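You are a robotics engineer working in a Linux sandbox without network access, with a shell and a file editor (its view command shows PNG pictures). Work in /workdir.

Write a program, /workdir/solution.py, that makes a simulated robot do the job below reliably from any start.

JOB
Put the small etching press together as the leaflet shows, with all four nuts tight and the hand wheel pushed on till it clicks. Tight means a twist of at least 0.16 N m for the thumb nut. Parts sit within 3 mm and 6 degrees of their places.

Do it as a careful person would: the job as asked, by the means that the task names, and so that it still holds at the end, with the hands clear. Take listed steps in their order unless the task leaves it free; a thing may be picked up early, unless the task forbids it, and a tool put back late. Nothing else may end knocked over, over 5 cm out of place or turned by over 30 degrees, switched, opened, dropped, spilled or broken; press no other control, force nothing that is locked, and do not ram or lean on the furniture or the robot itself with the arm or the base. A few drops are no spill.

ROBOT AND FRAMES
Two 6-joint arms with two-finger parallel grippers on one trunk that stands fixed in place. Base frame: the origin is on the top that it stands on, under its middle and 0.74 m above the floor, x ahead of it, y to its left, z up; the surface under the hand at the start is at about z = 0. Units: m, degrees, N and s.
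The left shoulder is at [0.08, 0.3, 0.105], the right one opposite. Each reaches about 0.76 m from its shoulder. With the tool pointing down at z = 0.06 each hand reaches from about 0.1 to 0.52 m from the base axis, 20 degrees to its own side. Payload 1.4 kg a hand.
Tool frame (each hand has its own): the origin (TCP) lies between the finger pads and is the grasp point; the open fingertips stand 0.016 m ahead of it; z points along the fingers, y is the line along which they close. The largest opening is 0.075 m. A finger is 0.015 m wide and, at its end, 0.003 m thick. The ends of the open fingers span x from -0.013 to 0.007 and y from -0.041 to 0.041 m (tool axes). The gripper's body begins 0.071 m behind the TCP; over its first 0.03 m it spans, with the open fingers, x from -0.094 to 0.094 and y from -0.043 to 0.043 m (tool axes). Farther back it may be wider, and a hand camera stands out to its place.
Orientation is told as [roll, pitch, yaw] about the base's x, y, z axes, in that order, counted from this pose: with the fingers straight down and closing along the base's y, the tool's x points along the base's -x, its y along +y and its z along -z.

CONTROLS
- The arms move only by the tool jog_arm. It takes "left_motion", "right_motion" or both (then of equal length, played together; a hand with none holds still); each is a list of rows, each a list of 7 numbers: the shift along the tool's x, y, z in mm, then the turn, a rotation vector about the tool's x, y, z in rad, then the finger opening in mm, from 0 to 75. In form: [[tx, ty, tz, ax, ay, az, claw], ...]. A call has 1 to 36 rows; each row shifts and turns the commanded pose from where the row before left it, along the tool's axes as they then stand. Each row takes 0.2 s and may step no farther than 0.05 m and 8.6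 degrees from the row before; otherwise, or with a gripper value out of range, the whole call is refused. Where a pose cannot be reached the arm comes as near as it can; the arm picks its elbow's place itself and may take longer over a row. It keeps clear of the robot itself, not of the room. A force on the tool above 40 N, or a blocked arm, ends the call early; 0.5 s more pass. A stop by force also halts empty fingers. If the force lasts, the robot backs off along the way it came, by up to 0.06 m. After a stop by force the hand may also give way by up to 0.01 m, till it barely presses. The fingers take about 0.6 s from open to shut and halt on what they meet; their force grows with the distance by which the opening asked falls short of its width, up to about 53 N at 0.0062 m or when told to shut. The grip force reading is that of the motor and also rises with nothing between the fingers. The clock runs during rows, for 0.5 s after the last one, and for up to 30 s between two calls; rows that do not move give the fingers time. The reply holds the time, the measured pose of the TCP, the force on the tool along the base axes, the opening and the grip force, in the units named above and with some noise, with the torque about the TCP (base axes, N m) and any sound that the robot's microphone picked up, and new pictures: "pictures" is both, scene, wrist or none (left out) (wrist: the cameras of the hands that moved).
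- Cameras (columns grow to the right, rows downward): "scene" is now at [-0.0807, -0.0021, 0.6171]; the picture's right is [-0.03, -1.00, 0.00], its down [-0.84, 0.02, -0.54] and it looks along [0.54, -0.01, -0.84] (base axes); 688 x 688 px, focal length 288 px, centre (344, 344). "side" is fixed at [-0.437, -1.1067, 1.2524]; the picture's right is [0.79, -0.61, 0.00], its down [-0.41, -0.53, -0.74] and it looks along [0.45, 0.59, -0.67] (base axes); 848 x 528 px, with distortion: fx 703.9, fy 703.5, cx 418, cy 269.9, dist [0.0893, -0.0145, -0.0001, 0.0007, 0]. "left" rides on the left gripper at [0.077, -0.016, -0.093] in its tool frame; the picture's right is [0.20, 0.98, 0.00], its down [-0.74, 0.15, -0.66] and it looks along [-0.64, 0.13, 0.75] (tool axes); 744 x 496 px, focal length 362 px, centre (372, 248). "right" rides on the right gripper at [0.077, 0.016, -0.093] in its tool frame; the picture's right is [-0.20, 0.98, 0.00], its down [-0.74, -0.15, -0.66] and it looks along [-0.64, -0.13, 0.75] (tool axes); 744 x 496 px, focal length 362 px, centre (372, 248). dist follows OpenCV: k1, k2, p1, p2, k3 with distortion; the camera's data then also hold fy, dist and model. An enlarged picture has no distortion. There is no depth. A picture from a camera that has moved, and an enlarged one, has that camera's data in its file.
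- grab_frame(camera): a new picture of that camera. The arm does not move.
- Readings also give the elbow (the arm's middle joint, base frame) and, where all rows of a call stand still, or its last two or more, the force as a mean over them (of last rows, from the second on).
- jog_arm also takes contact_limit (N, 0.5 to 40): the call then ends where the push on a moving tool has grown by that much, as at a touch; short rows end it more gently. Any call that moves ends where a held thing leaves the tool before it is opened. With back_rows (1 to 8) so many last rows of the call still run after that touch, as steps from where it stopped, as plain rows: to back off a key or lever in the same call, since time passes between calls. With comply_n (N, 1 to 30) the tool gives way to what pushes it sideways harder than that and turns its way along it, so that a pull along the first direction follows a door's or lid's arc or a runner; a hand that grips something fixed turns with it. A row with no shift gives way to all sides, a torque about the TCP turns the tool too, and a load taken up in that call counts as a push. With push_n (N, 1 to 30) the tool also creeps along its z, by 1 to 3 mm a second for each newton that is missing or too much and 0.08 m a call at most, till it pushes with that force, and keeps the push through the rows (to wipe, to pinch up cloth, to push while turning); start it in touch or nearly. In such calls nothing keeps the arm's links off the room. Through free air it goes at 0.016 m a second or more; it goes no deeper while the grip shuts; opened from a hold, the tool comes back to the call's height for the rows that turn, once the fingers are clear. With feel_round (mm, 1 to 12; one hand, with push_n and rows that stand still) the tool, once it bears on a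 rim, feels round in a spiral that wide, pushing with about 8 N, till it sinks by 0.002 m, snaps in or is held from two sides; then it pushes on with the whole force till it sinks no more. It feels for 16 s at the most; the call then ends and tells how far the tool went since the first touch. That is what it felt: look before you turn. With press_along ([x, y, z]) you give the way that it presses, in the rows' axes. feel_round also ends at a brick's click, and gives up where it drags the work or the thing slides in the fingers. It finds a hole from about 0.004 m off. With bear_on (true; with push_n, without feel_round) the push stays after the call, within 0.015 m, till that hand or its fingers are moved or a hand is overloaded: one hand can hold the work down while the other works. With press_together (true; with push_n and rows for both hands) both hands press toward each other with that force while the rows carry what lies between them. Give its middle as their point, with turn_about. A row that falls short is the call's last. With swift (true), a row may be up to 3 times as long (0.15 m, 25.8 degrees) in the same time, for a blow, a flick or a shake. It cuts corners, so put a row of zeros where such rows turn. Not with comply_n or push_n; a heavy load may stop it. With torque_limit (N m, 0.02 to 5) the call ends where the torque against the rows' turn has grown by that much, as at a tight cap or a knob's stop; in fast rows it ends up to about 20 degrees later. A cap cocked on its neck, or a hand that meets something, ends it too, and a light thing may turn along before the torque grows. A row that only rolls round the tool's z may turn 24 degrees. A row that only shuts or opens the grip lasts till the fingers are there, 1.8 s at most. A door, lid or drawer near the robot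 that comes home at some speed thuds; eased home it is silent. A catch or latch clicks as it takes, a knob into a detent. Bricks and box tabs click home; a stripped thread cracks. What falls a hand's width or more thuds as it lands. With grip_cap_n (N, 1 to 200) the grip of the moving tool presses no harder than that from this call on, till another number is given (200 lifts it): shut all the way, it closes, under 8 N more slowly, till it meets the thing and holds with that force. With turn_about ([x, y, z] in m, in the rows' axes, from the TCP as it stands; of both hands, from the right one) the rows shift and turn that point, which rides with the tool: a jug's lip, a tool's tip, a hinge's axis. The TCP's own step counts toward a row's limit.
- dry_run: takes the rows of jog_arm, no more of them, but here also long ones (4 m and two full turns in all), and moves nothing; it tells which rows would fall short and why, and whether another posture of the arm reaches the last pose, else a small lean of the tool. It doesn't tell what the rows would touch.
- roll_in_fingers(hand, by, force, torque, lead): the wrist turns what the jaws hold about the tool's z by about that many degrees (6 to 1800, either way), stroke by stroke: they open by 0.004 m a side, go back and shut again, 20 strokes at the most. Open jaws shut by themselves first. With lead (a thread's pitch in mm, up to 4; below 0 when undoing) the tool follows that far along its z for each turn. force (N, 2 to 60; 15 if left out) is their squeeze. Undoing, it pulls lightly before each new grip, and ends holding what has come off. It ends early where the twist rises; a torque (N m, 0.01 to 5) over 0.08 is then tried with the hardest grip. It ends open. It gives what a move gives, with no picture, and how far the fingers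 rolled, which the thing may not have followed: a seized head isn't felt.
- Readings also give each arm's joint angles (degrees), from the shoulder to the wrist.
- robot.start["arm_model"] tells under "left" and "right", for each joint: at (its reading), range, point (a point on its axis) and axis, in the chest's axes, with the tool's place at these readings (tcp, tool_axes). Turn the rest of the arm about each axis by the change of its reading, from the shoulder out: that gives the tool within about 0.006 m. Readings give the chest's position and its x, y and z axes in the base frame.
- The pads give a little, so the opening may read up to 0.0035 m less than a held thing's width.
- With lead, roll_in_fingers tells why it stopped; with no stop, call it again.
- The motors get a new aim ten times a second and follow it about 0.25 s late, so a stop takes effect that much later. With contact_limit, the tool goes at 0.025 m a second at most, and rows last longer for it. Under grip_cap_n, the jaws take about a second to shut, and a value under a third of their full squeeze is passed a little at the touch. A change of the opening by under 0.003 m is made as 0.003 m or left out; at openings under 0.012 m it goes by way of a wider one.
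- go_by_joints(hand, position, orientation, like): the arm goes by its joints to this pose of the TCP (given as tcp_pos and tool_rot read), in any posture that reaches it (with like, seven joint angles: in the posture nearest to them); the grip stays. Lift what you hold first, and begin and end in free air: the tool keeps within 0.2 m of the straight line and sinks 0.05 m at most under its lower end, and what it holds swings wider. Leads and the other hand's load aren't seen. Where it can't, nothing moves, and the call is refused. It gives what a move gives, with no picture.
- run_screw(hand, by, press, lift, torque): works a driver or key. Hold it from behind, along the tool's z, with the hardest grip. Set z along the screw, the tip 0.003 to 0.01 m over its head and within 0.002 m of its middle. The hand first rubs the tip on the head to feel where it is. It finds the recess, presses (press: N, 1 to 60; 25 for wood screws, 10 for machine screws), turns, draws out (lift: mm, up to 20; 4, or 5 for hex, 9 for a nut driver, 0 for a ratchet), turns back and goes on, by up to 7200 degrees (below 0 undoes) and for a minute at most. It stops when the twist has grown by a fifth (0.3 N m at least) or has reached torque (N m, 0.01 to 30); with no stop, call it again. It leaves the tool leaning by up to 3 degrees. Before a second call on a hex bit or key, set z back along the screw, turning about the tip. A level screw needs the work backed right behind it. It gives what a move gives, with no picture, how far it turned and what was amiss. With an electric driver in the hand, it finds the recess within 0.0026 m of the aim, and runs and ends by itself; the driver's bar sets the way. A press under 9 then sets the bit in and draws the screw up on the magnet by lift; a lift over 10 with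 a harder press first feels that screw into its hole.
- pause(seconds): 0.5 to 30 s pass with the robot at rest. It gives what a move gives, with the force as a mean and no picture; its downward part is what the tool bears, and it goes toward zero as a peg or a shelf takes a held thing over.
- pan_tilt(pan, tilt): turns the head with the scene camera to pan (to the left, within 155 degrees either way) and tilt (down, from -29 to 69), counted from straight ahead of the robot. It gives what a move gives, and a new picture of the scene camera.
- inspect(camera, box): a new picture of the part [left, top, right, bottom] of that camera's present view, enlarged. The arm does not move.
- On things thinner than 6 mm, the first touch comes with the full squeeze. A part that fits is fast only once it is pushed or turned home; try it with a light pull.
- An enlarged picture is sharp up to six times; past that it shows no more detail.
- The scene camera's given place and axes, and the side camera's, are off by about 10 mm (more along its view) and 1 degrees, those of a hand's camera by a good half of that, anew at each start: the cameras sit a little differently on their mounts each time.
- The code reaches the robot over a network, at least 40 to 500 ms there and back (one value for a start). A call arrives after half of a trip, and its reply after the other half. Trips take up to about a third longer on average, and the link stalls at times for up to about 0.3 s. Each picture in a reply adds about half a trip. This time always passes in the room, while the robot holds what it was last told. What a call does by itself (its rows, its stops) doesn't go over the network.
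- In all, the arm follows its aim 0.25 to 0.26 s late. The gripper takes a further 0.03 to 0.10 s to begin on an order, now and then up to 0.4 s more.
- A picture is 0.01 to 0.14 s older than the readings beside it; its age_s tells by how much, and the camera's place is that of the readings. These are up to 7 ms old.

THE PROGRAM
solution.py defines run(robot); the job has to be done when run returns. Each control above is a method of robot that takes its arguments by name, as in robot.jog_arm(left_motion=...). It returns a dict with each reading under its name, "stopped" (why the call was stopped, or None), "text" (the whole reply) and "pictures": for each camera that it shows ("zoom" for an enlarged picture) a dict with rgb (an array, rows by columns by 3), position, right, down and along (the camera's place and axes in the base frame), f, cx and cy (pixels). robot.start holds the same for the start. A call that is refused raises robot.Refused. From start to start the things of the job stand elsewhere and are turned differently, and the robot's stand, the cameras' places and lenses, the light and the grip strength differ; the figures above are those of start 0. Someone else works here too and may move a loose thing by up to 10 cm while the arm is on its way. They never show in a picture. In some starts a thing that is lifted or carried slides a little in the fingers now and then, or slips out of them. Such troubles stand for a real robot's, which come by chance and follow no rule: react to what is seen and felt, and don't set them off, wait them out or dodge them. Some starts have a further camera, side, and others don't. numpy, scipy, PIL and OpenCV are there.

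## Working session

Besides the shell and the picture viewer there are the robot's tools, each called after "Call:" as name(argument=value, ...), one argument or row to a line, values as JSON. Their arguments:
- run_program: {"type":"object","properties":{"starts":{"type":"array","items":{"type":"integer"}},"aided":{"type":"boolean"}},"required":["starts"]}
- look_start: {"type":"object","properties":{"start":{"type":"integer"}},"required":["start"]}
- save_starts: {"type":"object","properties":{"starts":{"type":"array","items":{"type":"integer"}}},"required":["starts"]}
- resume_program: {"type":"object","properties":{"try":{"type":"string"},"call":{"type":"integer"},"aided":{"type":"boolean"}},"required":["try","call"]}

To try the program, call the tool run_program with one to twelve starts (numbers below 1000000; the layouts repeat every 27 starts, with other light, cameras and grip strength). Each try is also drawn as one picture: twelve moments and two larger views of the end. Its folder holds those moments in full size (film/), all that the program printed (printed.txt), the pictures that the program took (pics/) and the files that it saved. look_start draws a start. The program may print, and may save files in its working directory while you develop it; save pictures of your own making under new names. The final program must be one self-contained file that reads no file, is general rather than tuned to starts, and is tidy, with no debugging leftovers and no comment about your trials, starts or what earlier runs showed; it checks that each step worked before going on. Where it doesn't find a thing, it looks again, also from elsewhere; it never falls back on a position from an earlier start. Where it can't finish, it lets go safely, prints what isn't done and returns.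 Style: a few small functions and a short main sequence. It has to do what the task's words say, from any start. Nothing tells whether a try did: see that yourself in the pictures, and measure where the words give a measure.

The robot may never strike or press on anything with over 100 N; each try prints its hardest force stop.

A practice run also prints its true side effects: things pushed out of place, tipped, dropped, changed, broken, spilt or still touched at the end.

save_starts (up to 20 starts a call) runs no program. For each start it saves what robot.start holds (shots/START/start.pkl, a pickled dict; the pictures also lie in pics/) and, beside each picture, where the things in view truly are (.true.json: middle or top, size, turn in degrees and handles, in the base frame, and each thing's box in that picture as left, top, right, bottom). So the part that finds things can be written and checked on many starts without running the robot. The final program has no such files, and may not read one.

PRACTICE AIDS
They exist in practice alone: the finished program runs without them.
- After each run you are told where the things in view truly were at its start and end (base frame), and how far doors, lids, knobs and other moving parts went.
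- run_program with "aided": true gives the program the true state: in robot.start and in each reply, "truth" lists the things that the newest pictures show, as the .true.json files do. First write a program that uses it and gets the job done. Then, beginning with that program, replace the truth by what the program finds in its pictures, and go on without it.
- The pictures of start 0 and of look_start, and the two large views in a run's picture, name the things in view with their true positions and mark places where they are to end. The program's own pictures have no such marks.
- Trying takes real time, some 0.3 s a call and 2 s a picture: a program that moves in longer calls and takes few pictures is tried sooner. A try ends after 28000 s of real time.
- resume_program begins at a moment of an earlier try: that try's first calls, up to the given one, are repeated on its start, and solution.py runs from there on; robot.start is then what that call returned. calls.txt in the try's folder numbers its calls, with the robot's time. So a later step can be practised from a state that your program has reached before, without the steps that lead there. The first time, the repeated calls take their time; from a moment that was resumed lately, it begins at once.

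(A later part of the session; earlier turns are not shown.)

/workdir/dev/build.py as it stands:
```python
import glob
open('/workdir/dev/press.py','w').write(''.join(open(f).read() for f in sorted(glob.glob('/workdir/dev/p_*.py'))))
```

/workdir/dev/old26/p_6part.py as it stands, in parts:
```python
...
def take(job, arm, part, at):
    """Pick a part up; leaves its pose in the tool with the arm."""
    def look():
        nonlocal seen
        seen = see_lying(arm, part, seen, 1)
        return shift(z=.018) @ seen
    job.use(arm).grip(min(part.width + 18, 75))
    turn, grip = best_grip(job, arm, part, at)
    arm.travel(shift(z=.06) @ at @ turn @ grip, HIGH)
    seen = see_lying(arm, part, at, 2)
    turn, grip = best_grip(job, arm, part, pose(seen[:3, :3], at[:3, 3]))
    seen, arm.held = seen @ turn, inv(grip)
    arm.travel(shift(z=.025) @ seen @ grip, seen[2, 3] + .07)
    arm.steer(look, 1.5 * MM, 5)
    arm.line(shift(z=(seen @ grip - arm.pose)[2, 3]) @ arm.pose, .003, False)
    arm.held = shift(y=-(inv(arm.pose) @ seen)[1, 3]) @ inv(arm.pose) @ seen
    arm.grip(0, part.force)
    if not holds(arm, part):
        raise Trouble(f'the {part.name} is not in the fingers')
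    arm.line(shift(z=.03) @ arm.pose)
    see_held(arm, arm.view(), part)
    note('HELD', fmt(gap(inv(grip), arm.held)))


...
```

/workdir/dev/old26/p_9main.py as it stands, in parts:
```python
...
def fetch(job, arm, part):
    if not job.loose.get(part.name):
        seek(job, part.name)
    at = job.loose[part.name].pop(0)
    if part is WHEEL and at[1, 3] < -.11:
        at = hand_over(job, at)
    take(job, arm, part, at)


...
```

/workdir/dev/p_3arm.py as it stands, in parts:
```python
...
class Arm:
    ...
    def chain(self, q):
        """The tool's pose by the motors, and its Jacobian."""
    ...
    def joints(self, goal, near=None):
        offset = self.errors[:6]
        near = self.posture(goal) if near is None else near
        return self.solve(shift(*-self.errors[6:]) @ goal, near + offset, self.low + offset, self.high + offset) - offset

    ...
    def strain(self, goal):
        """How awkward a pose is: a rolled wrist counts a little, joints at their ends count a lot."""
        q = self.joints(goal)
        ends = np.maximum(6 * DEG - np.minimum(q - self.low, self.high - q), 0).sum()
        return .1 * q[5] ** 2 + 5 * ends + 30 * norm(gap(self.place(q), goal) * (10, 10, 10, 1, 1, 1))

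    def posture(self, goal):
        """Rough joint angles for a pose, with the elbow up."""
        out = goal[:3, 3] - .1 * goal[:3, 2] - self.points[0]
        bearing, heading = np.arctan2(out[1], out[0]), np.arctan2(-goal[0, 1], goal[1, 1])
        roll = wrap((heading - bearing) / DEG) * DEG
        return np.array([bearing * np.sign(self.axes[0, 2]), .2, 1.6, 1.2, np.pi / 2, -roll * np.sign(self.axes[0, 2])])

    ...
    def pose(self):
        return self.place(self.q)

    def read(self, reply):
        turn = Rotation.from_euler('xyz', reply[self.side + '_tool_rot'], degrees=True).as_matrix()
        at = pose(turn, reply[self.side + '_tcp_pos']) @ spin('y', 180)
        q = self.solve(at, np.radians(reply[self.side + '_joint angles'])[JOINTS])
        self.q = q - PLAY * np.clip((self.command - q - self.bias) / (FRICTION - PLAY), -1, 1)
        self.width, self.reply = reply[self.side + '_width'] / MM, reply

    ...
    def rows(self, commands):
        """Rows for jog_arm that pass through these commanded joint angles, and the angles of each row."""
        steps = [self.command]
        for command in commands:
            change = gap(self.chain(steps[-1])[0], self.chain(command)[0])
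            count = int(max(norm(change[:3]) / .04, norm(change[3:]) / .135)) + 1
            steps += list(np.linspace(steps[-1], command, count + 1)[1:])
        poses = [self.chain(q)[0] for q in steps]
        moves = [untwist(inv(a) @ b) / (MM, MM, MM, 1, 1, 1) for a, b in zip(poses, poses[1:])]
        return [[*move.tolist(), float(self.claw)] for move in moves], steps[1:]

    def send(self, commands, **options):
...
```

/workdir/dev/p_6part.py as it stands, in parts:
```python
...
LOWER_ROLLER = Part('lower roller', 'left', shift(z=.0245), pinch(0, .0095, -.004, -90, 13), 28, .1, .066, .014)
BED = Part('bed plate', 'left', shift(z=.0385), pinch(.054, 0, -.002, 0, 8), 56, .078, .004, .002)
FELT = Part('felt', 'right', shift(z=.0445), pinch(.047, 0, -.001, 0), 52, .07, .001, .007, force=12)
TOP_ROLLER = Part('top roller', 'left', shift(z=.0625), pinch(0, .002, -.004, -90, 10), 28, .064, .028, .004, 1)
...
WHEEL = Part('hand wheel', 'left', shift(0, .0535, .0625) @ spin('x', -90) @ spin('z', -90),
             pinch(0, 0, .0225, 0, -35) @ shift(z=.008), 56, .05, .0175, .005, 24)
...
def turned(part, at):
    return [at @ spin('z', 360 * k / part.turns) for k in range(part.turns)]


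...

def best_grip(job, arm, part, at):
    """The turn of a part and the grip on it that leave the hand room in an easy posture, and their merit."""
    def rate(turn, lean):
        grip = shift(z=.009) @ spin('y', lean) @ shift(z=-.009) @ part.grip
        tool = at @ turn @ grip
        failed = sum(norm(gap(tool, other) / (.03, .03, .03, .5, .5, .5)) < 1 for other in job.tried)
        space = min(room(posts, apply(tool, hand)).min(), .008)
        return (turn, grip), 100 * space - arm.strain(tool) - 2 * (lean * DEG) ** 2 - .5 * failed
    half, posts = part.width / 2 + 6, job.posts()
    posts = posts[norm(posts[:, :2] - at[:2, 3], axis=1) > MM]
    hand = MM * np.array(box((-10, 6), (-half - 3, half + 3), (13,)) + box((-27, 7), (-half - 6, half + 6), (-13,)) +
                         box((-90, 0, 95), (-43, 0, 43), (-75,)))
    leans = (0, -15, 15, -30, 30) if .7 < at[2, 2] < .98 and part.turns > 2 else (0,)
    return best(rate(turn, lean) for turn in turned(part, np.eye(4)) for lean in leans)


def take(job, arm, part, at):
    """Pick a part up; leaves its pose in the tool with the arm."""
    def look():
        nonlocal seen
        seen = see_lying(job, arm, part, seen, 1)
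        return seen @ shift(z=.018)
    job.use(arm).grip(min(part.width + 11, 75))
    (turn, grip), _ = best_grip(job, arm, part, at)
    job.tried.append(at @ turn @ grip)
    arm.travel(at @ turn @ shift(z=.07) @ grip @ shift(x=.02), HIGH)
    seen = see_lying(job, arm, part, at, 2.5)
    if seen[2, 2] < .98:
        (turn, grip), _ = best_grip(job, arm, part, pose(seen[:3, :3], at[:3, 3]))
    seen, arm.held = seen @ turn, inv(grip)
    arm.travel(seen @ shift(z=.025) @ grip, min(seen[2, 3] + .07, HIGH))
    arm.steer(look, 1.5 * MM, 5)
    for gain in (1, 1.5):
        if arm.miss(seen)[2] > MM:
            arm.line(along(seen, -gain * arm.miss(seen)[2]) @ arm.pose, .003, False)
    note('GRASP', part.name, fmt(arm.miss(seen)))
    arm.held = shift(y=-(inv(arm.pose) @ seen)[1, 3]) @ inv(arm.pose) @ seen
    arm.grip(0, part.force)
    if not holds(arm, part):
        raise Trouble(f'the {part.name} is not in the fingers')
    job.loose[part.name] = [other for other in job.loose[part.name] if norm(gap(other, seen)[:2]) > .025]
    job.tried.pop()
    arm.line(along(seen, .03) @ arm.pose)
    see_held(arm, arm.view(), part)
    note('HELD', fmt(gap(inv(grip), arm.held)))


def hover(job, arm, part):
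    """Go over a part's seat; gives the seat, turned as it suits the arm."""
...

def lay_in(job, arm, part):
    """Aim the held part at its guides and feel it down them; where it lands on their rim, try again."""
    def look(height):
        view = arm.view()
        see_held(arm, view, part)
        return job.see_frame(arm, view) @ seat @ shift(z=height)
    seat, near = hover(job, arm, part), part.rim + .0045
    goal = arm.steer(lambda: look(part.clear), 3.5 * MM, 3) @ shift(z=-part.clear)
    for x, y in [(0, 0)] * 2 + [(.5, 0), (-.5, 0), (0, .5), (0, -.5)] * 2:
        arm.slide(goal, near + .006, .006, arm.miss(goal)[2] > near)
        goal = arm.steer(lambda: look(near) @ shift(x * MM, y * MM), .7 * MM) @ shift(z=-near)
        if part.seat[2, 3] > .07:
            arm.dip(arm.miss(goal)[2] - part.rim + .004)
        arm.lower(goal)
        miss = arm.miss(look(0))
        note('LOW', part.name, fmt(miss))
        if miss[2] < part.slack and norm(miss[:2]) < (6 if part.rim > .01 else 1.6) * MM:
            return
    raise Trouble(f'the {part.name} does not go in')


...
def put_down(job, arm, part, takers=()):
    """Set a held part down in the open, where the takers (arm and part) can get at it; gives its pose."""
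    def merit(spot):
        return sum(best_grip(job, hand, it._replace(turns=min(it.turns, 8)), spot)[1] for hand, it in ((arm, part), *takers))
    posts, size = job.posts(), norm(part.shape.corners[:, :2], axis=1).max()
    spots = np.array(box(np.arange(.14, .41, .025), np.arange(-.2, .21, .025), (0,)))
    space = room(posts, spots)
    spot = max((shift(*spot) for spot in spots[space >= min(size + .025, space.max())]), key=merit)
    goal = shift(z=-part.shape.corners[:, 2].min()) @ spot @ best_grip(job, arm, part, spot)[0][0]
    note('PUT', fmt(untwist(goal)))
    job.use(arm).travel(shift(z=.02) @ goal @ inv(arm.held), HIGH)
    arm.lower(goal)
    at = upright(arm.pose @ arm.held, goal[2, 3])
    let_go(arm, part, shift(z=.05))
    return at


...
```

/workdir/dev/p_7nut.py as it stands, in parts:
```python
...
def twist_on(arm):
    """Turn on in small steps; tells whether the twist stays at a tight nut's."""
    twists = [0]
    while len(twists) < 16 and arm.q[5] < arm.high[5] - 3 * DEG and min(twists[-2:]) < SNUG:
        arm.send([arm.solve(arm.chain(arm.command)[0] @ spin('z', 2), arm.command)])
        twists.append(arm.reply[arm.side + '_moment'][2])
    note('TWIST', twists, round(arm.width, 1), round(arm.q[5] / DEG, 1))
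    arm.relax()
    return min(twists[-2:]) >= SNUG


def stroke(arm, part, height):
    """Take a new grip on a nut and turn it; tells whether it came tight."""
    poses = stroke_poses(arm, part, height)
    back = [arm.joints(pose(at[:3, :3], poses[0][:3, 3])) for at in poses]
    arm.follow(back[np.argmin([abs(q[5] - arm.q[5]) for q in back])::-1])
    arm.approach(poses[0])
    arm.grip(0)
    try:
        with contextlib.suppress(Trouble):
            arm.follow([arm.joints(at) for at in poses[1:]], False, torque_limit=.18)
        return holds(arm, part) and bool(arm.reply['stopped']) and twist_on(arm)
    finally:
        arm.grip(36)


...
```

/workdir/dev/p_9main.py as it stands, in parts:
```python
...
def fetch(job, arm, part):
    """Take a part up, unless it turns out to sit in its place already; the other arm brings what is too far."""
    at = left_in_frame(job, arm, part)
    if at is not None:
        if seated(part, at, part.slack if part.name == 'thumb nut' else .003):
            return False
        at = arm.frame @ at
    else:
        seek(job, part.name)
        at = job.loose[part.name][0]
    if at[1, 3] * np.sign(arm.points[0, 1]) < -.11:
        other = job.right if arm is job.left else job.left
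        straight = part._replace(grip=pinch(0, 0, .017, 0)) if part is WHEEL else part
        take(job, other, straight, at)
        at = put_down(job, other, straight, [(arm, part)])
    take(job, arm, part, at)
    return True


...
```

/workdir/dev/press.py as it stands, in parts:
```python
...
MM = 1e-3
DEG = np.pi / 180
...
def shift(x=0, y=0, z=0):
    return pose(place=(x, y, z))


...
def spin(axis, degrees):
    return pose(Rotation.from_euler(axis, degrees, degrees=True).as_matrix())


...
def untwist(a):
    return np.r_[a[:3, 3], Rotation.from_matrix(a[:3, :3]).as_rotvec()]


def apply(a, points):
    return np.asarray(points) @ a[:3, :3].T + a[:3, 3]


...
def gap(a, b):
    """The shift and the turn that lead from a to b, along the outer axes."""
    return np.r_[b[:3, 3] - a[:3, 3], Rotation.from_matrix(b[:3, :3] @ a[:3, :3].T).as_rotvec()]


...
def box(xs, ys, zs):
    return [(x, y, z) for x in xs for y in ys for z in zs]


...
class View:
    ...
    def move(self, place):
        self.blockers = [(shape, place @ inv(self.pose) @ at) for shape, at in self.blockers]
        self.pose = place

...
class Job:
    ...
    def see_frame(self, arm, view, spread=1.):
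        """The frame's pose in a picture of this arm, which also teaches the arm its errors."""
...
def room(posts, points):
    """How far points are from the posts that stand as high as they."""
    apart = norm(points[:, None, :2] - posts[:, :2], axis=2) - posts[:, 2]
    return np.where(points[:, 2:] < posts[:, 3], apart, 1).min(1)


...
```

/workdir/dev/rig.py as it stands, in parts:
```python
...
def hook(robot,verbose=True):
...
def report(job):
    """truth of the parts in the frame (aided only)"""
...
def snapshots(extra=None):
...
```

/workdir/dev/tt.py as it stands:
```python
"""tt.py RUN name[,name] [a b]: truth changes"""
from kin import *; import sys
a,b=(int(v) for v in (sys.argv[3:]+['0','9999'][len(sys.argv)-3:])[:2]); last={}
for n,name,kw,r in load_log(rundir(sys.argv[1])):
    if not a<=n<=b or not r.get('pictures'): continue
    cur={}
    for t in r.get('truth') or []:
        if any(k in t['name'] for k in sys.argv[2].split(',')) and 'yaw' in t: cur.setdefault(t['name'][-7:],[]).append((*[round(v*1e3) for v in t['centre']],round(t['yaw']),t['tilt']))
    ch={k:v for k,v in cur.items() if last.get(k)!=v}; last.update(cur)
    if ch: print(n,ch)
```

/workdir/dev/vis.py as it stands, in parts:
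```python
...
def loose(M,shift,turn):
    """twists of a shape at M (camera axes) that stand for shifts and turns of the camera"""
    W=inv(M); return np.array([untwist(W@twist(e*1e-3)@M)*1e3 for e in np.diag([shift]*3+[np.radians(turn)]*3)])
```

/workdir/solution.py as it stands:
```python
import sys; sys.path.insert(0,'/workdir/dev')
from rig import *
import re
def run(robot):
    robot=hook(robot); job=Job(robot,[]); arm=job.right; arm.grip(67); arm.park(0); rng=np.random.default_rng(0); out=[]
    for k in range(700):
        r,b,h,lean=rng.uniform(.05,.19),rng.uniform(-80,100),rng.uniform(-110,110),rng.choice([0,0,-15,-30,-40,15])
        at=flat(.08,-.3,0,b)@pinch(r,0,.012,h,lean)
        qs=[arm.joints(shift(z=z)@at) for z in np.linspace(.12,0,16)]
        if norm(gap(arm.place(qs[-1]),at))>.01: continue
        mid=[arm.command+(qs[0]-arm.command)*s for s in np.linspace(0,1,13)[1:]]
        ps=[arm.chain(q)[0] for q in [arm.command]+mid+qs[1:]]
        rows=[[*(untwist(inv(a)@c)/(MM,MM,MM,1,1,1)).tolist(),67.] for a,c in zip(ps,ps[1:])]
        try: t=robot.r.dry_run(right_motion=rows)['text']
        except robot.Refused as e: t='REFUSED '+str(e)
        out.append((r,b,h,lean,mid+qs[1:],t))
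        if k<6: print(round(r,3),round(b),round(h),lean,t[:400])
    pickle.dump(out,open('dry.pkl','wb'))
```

```bash
cd /workdir/dev; for r in 28.6 28.2 28.8; do echo == $r; python3 tt.py $r "felt,bed plate,press frame,top roller" 190 2000 | cut -c1-200 | awk 'NR>0' | tail -n 22; grep STATE ../runs/028_start${r#*.}/notes.txt | awk '{printf "%s:%s ", $3,$1}'; echo; done
```

```text
== 28.6
191 {'s frame': [(195, -49, 50, 178, 0)], 'd plate': [(194, -48, 42, -2, 0)], 'elt pad': [(195, -49, 50, 178, 0)], ' roller': [(311, 265, 19, -90, 90)]}
196 {'elt pad': [(194, -49, 47, 178, 0)]}
213 {' roller': [(309, 265, 43, -90, 89)]}
216 {' roller': [(192, -40, 126, 178, 89)]}
218 {' roller': [(196, -38, 97, 178, 89)]}
222 {' roller': [(196, -39, 97, 178, 89)]}
228 {'d plate': [(193, -48, 42, -2, 0)], ' roller': [(196, -38, 63, 178, 90)]}
233 {' roller': [(195, -39, 63, 178, 90)]}
265 {'elt pad': [(195, -49, 47, 178, 0)], ' roller': [(195, -39, 62, 178, 90)]}
270 {'elt pad': [(195, -50, 47, 178, 0)], ' roller': [(195, -40, 62, 178, 90)]}
304 {'elt pad': [(196, -50, 47, 178, 0)]}
309 {'elt pad': [(196, -49, 47, 178, 0)], ' roller': [(196, -38, 62, 178, 90)]}
1003 {'d plate': [(193, -49, 42, -2, 0)], 'elt pad': [(196, -51, 47, 177, 0)], ' roller': [(195, -40, 62, 179, 90)]}
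wake:12 place_frame:83 mount1:122 mount2:160 mount3:196 mount4:233 mount5:270 mount6:309 mount7:460 mount8:584 mount9:741 mount10:864 mount11:1038 clear_hands:1048 
== 28.2
238 {'elt pad': [(216, -33, 54, 179, 1)]}
240 {'elt pad': [(218, -30, 53, 179, 1)]}
242 {'elt pad': [(217, -31, 53, 179, 1)]}
245 {'elt pad': [(218, -31, 49, 178, 0)]}
250 {'elt pad': [(218, -31, 47, 178, 0)]}
269 {' roller': [(309, 251, 42, -87, 89)]}
272 {' roller': [(215, -20, 126, 179, 89)]}
274 {' roller': [(218, -20, 96, 179, 90)]}
279 {' roller': [(218, -21, 63, 179, 92)]}
284 {'elt pad': [(218, -31, 47, 179, 0)], ' roller': [(217, -21, 63, 179, 90)]}
320 {'elt pad': [(219, -31, 47, 179, 0)], ' roller': [(217, -21, 62, 179, 90)]}
325 {'d plate': [(218, -30, 42, -1, 0)], 'elt pad': [(219, -31, 47, 178, 0)]}
386 {'elt pad': [(219, -30, 47, 179, 0)]}
411 {'elt pad': [(219, -30, 47, 178, 0)]}
533 {' roller': [(217, -20, 62, 179, 90)]}
655 {' roller': [(217, -21, 62, 179, 90)]}
774 {'elt pad': [(219, -31, 47, 178, 0)]}
978 {'elt pad': [(219, -31, 47, 179, 0)]}
980 {'elt pad': [(219, -31, 47, 178, 0)]}
1000 {'elt pad': [(219, -32, 47, 179, 0)], ' roller': [(217, -22, 62, 179, 90)]}
1007 {' roller': [(217, -23, 62, 179, 90)]}
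1030 {' roller': [(217, -22, 62, 179, 90)]}
wake:12 place_frame:99 mount1:148 mount2:190 mount3:250 mount4:284 mount5:325 mount6:386 mount7:505 mount8:626 mount9:749 mount10:868 mount11:1030 clear_hands:1040 
== 28.8
225 {'elt pad': [(189, -26, 52, -179, 0)]}
227 {'elt pad': [(188, -25, 52, -179, 1)]}
243 {'elt pad': [(188, -24, 52, -179, 1)]}
249 {'elt pad': [(188, -24, 52, -179, 0)]}
251 {'d plate': [(189, -23, 42, 1, 0)]}
258 {'elt pad': [(188, -24, 47, -179, 0)]}
279 {' roller': [(305, 266, 44, -91, 89)]}
282 {' roller': [(189, -15, 125, -179, 89)]}
284 {' roller': [(189, -16, 97, -179, 89)]}
286 {' roller': [(190, -14, 96, -179, 89)]}
292 {'d plate': [(188, -24, 42, 1, 0)], ' roller': [(189, -14, 63, -179, 90)]}
338 {'elt pad': [(189, -24, 47, -179, 0)], ' roller': [(189, -14, 62, -179, 90)]}
343 {'elt pad': [(189, -25, 47, -179, 0)], ' roller': [(189, -15, 62, -179, 90)]}
555 {'d plate': [(188, -23, 42, 1, 0)]}
677 {'d plate': [(188, -24, 42, 1, 0)]}
1074 {'d plate': [(189, -24, 42, 1, 0)], 'elt pad': [(190, -25, 47, -179, 0)], ' roller': [(189, -16, 62, -179, 91)]}
1076 {' roller': [(189, -15, 62, -179, 90)]}
1103 {' roller': [(189, -16, 62, -179, 91)]}
1105 {' roller': [(189, -15, 62, -179, 90)]}
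1125 {' roller': [(189, -16, 62, -178, 91)]}
1127 {' roller': [(190, -16, 62, -178, 91)]}
1150 {' roller': [(189, -15, 62, -178, 90)]}
wake:12 place_frame:112 mount1:157 mount2:196 mount3:258 mount4:297 mount5:343 mount6:381 mount7:504 mount8:648 mount9:806 mount10:941 mount11:1150 clear_hands:1160 
```

```bash
cd /workdir/runs; for s in 2 5 6 7 8 9; do echo == $s; grep -h "LOW \(bear\|thumb\|lower\|top\)" 028_start$s/notes.txt | sed 's/LOW //; s/bearing //; s/thumb //; s/ roller//; s/ |.*//' | tr '\n' ';'; echo; done
```

```text
== 2
143 lower [0.1 1.5 10.1;279 top [0.2 -0.3 0.9;320 bar [0.7 0.8 -0.7;381 bar [0.1 -0.1 0.2;411 nut [-0.0 0.0 5.6;533 nut [-0.6 -0.0 6.3;655 nut [-0.1 0.1 6.4;774 nut [0.2 -0.1 6.9;
== 5
96 lower [0.6 -1.2 7.7;214 top [0.1 -0.6 0.1;255 bar [-0.4 -0.1 20.8;264 bar [-0.2 -0.6 20.7;271 bar [-0.1 0.3 20.8;282 bar [0.8 -0.1 -0.8;315 bar [0.1 -0.1 -0.2;346 nut [0.2 -0.4 5.4;470 nut [0.1 -0.2 5.5;636 nut [0.1 0.1 6.6;748 nut [0.3 -0.2 6.8;
== 6
117 lower [-0.1 0.5 7.7;228 top [0.4 -0.5 -0.2;265 bar [0.5 0.6 -0.7;304 bar [0.1 0.7 1.3;349 nut [0.1 -0.0 5.8;491 nut [-0.7 -0.2 6.4;612 nut [-0.2 0.2 6.9;769 nut [0.2 -0.1 6.7;
== 7
105 lower [0.5 -0.7 8.1;227 top [-0.4 -0.2 0.9;274 bar [0.7 0.5 -0.1;312 bar [0.4 0.5 -0.5;347 nut [-0.6 1.1 11.4;354 nut [0.2 -0.1 5.9;492 nut [0.2 0.1 5.2;732 nut [0.5 0.1 5.9;911 nut [0.5 -0.4 6.3;
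== 8
152 lower [-0.4 -0.4 8.7;292 top [-0.2 -0.9 -0.2;338 bar [1.1 0.5 -0.7;376 bar [0.1 0.7 -0.3;410 nut [0.2 0.1 5.9;555 nut [-0.6 -0.1 6.2;677 nut [-0.0 0.1 6.8;831 nut [0.0 -0.1 7.0;
== 9
105 lower [0.5 -1.1 8.5;216 top [-0.1 -0.2 0.7;256 bar [-0.0 0.3 20.6;269 bar [1.2 -0.0 -1.0;304 bar [0.1 0.5 -0.2;346 nut [0.2 0.2 6.0;469 nut [-0.4 0.2 6.4;607 nut [-0.6 0.2 7.3;769 nut [-0.1 0.1 7.0;
```

```bash
cd /workdir/runs; for s in 7 8; do echo == $s; grep -h "TWIST\|NUT" 028_start$s/notes.txt | sed 's/ |.*\]//; s/, /,/g; s/0\././g' | cut -c1-120 | tail -n 58 | head -n 44; done
```

```text
== 7
547 TWIST [0,.03,.12,.14,.14,.09,.14,.12,.12,.11,.11,.14,.1,.12,.12,.12] 21.4 62.8
552 NUT [-.0 .2 3.7 .95 False
571 TWIST [0,-.05,.09,.13,.09,.09,.1,.12,.14,.15,.12,.12,.12,.11,.14,.13] 21.4 67.0
576 NUT [.2 -.0 2.8 .94 False
595 TWIST [0,-.02,.12,.1,.09,.13,.14,.11,.14,.14,.13,.1,.12,.11,.14,.13] 21.0 33.6
600 NUT [.1 .3 2.7 .89 False
607 NUT [.5 -.8 1.4 .89 False
626 TWIST [0,-.02,.12,.13,.1,.09,.09,.11,.12,.13,.07,.09,.08,.13,.12,.13] 2.6 42.4
631 NUT [-.0 .3 1.7 .94 False
650 TWIST [0,-.01,.11,.14,.15,.11,.14,.1,.1,.14,.09,.13,.13,.09,.13,.14] 21.8 44.0
655 NUT [-.3 .0 1.5 .97 False
662 NUT [.2 -.4 -.1 .97 False
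669 NUT [.4 -.7 -.3 .92 False
676 NUT [.5 -.7 -.7 .96 False
689 TWIST [0,-.01,.29,.43,.31,.32,.17,.35,.42,.45] 2.4 -13.0
694 NUT [.3 .1 -.7 .95 True
737 NUT [.6 1.2 5.1 .9 False
756 TWIST [0,-.02,.12,.14,.12,.09,.15,.11,.1,.08,.14,.13,.11,.11,.1,.1] 21.7 91.4
761 NUT [.7 -.9 4.2 .91 False
768 NUT [.4 -1.0 3.8 .91 False
775 NUT [.6 -1.0 3.2 .95 False
782 NUT [.4 -1.0 2.6 .88 False
789 NUT [.4 -.9 2.2 .93 False
808 TWIST [0,.11,.15,.13,.1,.09,.08,.1,.11,.12,.15,.12,.1,.12,.07,.12] 21.4 -66.8
813 NUT [-.8 1.1 2.8 .94 False
820 NUT [.4 -.9 1.3 .93 False
827 NUT [.5 -.9 .8 .92 False
834 NUT [.5 -1.0 .2 .9 False
841 NUT [.4 -.4 -.0 .95 False
860 TWIST [0,-.05,.11,.17,.14,.15,.12,.12,.11,.09,.13,.14,.11,.12,.15,.12] 21.0 59.7
865 NUT [.8 -.2 -.7 .93 False
873 TWIST [0,-.03,.16,.39,.55] 2.4 -68.3
878 NUT [-.7 .7 .0 .92 True
916 NUT [.8 .7 5.8 .9 False
923 NUT [.4 -.3 4.1 .91 False
942 TWIST [0,.02,.09,.15,.11,.13,.15,.12,.13,.15,.12,.11,.16,.11,.15,.08] 21.2 109.3
947 NUT [.1 -.2 4.1 .87 False
954 NUT [.2 .1 3.3 .88 False
973 TWIST [0,.06,.09,.12,.12,.13,.13,.13,.11,.1,.13,.12,.15,.15,.09,.12] 21.5 -58.1
978 NUT [-.3 1.4 3.4 .95 False
997 TWIST [0,-.01,.09,.14,.11,.14,.13,.12,.14,.13,.11,.13,.14,.13,.12,.13] 21.6 56.4
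1002 NUT [.2 -.3 2.6 .95 False
1009 NUT [.3 -.2 1.9 .92 False
1028 TWIST [0,.04,.14,.08,.11,.12,.16,.1,.12,.11,.13,.16,.08,.1,.1,.11] 21.8 -59.4
== 8
422 NUT [.1 -.6 5.0 .92 False
429 NUT [.0 -.5 4.7 .96 False
436 NUT [.1 -.6 4.0 .96 False
443 NUT [.0 -.5 3.6 .98 False
450 NUT [-.1 -.3 3.0 .98 False
457 NUT [.1 -.8 2.0 .98 False
464 NUT [-.2 -.3 2.0 .96 False
471 NUT [.0 -.2 1.2 .95 False
478 NUT [-.2 -.3 .5 .95 False
485 NUT [-.1 -.5 -.1 .97 False
494 TWIST [0,-.14,.03,.3,.48,.52] 2.2 -78.1
499 NUT [.0 .1 -.0 .94 True
560 NUT [.2 .1 5.3 .98 False
567 NUT [.3 -.4 4.7 .96 False
574 NUT [.2 -.4 4.5 .94 False
581 NUT [.2 -.3 3.6 .96 False
588 NUT [.6 -.8 3.7 .98 False
595 NUT [.6 -.7 3.0 .99 False
602 NUT [.4 -.7 2.3 .98 False
609 NUT [.4 -.6 1.8 .92 False
616 NUT [.3 -.7 1.0 .96 False
623 NUT [.3 -.6 .6 .99 False
630 NUT [.3 -.4 .0 .95 False
638 TWIST [0,.06,.28,.42,.45] 2.2 -72.8
643 NUT [-.3 -.0 -.5 .92 True
682 NUT [.2 .6 6.0 .93 False
689 NUT [-.0 -.2 5.2 .93 False
708 TWIST [0,-.06,.14,.09,.12,.15,.1,.18,.14,.08,.12,.1,.14,.12,.12,.12] 2.5 87.9
713 NUT [.6 -.8 3.9 .91 False
720 NUT [.1 -.5 3.9 .96 False
727 NUT [.2 -.7 3.1 .94 False
734 NUT [.0 -.4 2.9 .95 False
741 NUT [.2 -.7 1.9 .95 False
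760 TWIST [0,.05,.14,.16,.16,.15,.13,.11,.12,.13,.15,.12,.15,.1,.12,.13] 21.4 6.5
765 NUT [.2 .0 2.0 .97 False
772 NUT [.1 -.5 1.0 .96 False
779 NUT [.0 -.3 .6 .96 False
786 NUT [.1 -.4 -.1 .96 False
796 TWIST [0,.02,.22,.36,.35,.4,.43] 2.5 -28.7
801 NUT [.0 .3 .0 .97 True
836 NUT [.6 .6 5.9 .96 False
843 NUT [.2 -.1 4.5 .91 False
850 NUT [.4 -.2 4.3 .95 False
857 NUT [.3 .1 4.0 .96 False
```

```bash
cd /workdir/dev; mkdir -p old28; cp p_*.py old28/; python3 - <<'E'
import re
def sub(f,a,b):
    s=open(f).read(); assert s.count(a)==1,(f,a,s.count(a)); open(f,'w').write(s.replace(a,b))
sub('p_3arm.py','''        poses = [self.chain(q)[0] for q in steps]
        moves = [untwist(inv(a) @ b) / (MM, MM, MM, 1, 1, 1) for a, b in zip(poses, poses[1:])]
        return [[*move.tolist(), float(self.claw)] for move in moves], steps[1:]
''','''        return self.moves(steps), steps[1:]

    def moves(self, steps):
        poses = [self.chain(q)[0] for q in steps]
        moves = [untwist(inv(a) @ b) / (MM, MM, MM, 1, 1, 1) for a, b in zip(poses, poses[1:])]
        return [[*move.tolist(), float(self.claw)] for move in moves]

    def clears(self, goals):
        """Whether the arm can go through these poses without meeting the robot itself."""
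        angles = [self.joints(goal) for goal in goals]
        rows = self.moves([*np.linspace(self.command, angles[0], 13), *angles[1:]])
        return 'fall short' not in self.robot.dry_run(**{self.side + '_motion': rows})['text']
''')
s=open('p_6part.py').read()
a=s.index('def best_grip'); b=s.index('def take(')
s=s[:a]+'''def grips(job, arm, part, at, leans=(0,)):
    """The turns of a part and grips on it with their merit, best first: room for the hand in an easy posture."""
    def rate(turn, lean):
        grip = part.grip @ shift(z=.011) @ spin('y', lean) @ shift(z=-.011)
        tool = at @ turn @ grip
        failed = sum(norm(gap(tool, other) / (.03, .03, .03, .5, .5, .5)) < 1 for other in job.tried)
        space = min(room(posts, apply(tool, hand)).min(), .008)
        return turn, grip, 100 * space - arm.strain(tool) - abs(lean) / 40 - .5 * failed
    half, posts = part.width / 2 + 6, job.posts()
    hand = MM * np.array(box((-10, 6), (-half - 3, half + 3), (13,)) + box((-27, 7), (-half - 6, half + 6), (-13,)) +
                         box((-90, 0, 95), (-43, 0, 43), (-75,)))
    return sorted((rate(turn, lean) for turn in turned(part, np.eye(4)) for lean in leans), key=lambda it: -it[2])


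def best_grip(job, arm, part, at):
    """The best turn and grip with which the arm stays clear of its own shoulder."""
    options = grips(job, arm, part, at, (0, -15, 15, -30, 30) if part.turns > 2 and part is not WHEEL else (0,))
    inward = (arm.points[0] - at[:3, 3]) * (1, 1, 0)
    for margin, (turn, grip, _) in itertools.product((.012, .004), options[:60]):
        tool = shift(*inward / norm(inward) * margin) @ at @ turn @ grip
        if arm.clears([shift(z=.07) @ tool @ shift(x=.02), *(shift(z=z) @ tool for z in (.04, .02, -margin / 2))]):
            return turn, grip
    return options[0][:2]


'''+s[b:]
open('p_6part.py','w').write(s)
sub('p_6part.py',"    (turn, grip), _ = best_grip(job, arm, part, at)\n","    turn, grip = best_grip(job, arm, part, at)\n")
sub('p_6part.py',"        (turn, grip), _ = best_grip(job, arm, part, pose(seen[:3, :3], at[:3, 3]))\n","        turn, grip = best_grip(job, arm, part, seen)\n")
sub('p_6part.py',"    job.loose[part.name] = [other for other in job.loose[part.name] if norm(gap(other, seen)[:2]) > .025]\n","")
sub('p_6part.py','''        return sum(best_grip(job, hand, it._replace(turns=min(it.turns, 8)), spot)[1] for hand, it in ((arm, part), *takers))
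    posts, size''','''        return sum(grips(job, hand, it._replace(turns=min(it.turns, 8)), spot)[0][2] for hand, it in ((arm, held), *takers))
    held = part._replace(grip=inv(arm.held))
    posts, size''')
sub('p_6part.py',"spot @ best_grip(job, arm, part, spot)[0][0]","spot @ grips(job, arm, held, spot)[0][0]")
sub('p_6part.py',"shift(z=.0385), pinch","shift(.0005, 0, .0385), pinch")
sub('p_6part.py',"shift(z=.0445), pinch","shift(-.0006, .0007, .0445), pinch")
sub('p_6part.py',"(6 if part.rim > .01 else 1.6)","(6 if part.rim > .01 else 1.2)")
sub('p_6part.py','''        return job.see_frame(arm, view) @ seat @ shift(z=height)
    seat, near = hover(job, arm, part), part.rim + .0045
''','''        return shift(z=sag) @ job.see_frame(arm, view) @ seat @ shift(z=height)
    seat, near = hover(job, arm, part), part.rim + .0045
    sag = 1.7 * MM * (part is WHEEL)  # the hand sinks as a level push begins
''')
sub('p_7nut.py',"while len(twists) < 16 and","while len(twists) < (16 if max(twists) > .2 else 7) and")
sub('p_7nut.py',"torque_limit=.18)","torque_limit=.18 if height < .0025 else .35)")
sub('p_9main.py',"at = job.loose[part.name][0]","at = job.loose[part.name].pop(0)")
sub('p_9main.py','''        lay_in(job, arm, part)
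''','''        if (arm.held @ part.grip)[2, 2] < np.cos(12 * DEG):
            take(job, arm, part, put_down(job, arm, part, [(arm, part)]))
        lay_in(job, arm, part)
''')
E
python3 build.py; grep -n "def put_down" -A18 p_6part.py
```

```text
155:def put_down(job, arm, part, takers=()):
156-    """Set a held part down in the open, where the takers (arm and part) can get at it; gives its pose."""
157-    def merit(spot):
158-        return sum(grips(job, hand, it._replace(turns=min(it.turns, 8)), spot)[0][2] for hand, it in ((arm, held), *takers))
159-    held = part._replace(grip=inv(arm.held))
160-    posts, size = job.posts(), norm(part.shape.corners[:, :2], axis=1).max()
161-    spots = np.array(box(np.arange(.14, .41, .025), np.arange(-.2, .21, .025), (0,)))
162-    space = room(posts, spots)
163-    spot = max((shift(*spot) for spot in spots[space >= min(size + .025, space.max())]), key=merit)
164-    goal = shift(z=-part.shape.corners[:, 2].min()) @ spot @ grips(job, arm, held, spot)[0][0]
165-    note('PUT', fmt(untwist(goal)))
166-    job.use(arm).travel(shift(z=.02) @ goal @ inv(arm.held), HIGH)
167-    arm.lower(goal)
168-    at = upright(arm.pose @ arm.held, goal[2, 3])
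169-    let_go(arm, part, shift(z=.05))
170-    return at
171-
172-
173-def see_seat(job, arm, part, spread=1):
```

```bash
cd /workdir/dev; sed -i 's/(arm.held @ part.grip)\[2, 2\]/(part.grip @ arm.held)[2, 2]/' p_9main.py; python3 build.py; cat > full.py <<'E'
import sys; sys.path.insert(0,'/workdir/dev')
from rig import *
def run(robot):
    robot=hook(robot); snapshots()
    P.run(robot); report(P.last_job)
E
cp full.py ../solution.py; grep -n "class Log" -A32 kin.py; python3 -m pyflakes press.py 2>/dev/null | grep -v "'note'\|'fmt'\|'tr'\|robot_log"
```

```text
40:class Log:
41-    def __init__(s,robot):
42-        s.r=robot; s.start=robot.start; s.Refused=robot.Refused; s.f=open('log.pkl','wb'); s.n=0; s.put('start',{},robot.start)
43-    def put(s,name,kw,r):
44-        os.makedirs('im',exist_ok=True)
45-        for k,v in r.get('pictures',{}).items(): cv2.imwrite(f'im/{s.n:04d}_{k}.jpg',v['rgb'][...,::-1],[cv2.IMWRITE_JPEG_QUALITY,96,cv2.IMWRITE_JPEG_SAMPLING_FACTOR,cv2.IMWRITE_JPEG_SAMPLING_FACTOR_444])
46-        r=dict(r); r['pictures']={k:{a:b for a,b in v.items() if a!='rgb'} for k,v in r.get('pictures',{}).items()}
47-        pickle.dump((s.n,name,kw,r),s.f); s.f.flush()
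48-        if r.get('truth'): s.truth=r['truth']
49-    def __getattr__(s,name):
50-        def f(**kw):
51-            r=getattr(s.r,name)(**kw); s.n+=1; s.put(name,kw,r); return r
52-        return f
53-def load_log(d):
54-    out=[]
55-    with open(d+'/log.pkl','rb') as f:
56-        while True:
57-            try: out.append(pickle.load(f))
58-            except EOFError: return out
59-class Raw:
60-    """open-loop command tracking for experiments"""
61-    def __init__(s,robot,h):
62-        s.r=robot; s.h=h; s.K=Kin(pickle.load(open('/workdir/shots/0/start.pkl','rb')),h); s.cmd=read_pose(robot.start,h); s.claw=75; s.last=robot.start
63-    def rows(s,G,step=0.02,ang=0.1):
64-        D=inv(s.cmd)@G; v=lg(D[:3,:3]); n=int(max(1,np.ceil(max(np.linalg.norm(D[:3,3])/step,np.linalg.norm(v)/ang))))
65-        out=[]; P=np.eye(4)
66-        for i in range(1,n+1):
67-            N=T(rv(v*i/n),D[:3,3]*i/n); d=inv(P)@N; P=N
68-            out.append([float(x) for x in np.r_[d[:3,3]*1e3,lg(d[:3,:3]),s.claw]])
69-        s.cmd=G.copy(); return out
70-    def go(s,G,step=0.02,ang=0.1,**kw):
71-        rows=s.rows(G,step,ang)
72-        for i in range(0,len(rows),36):
```

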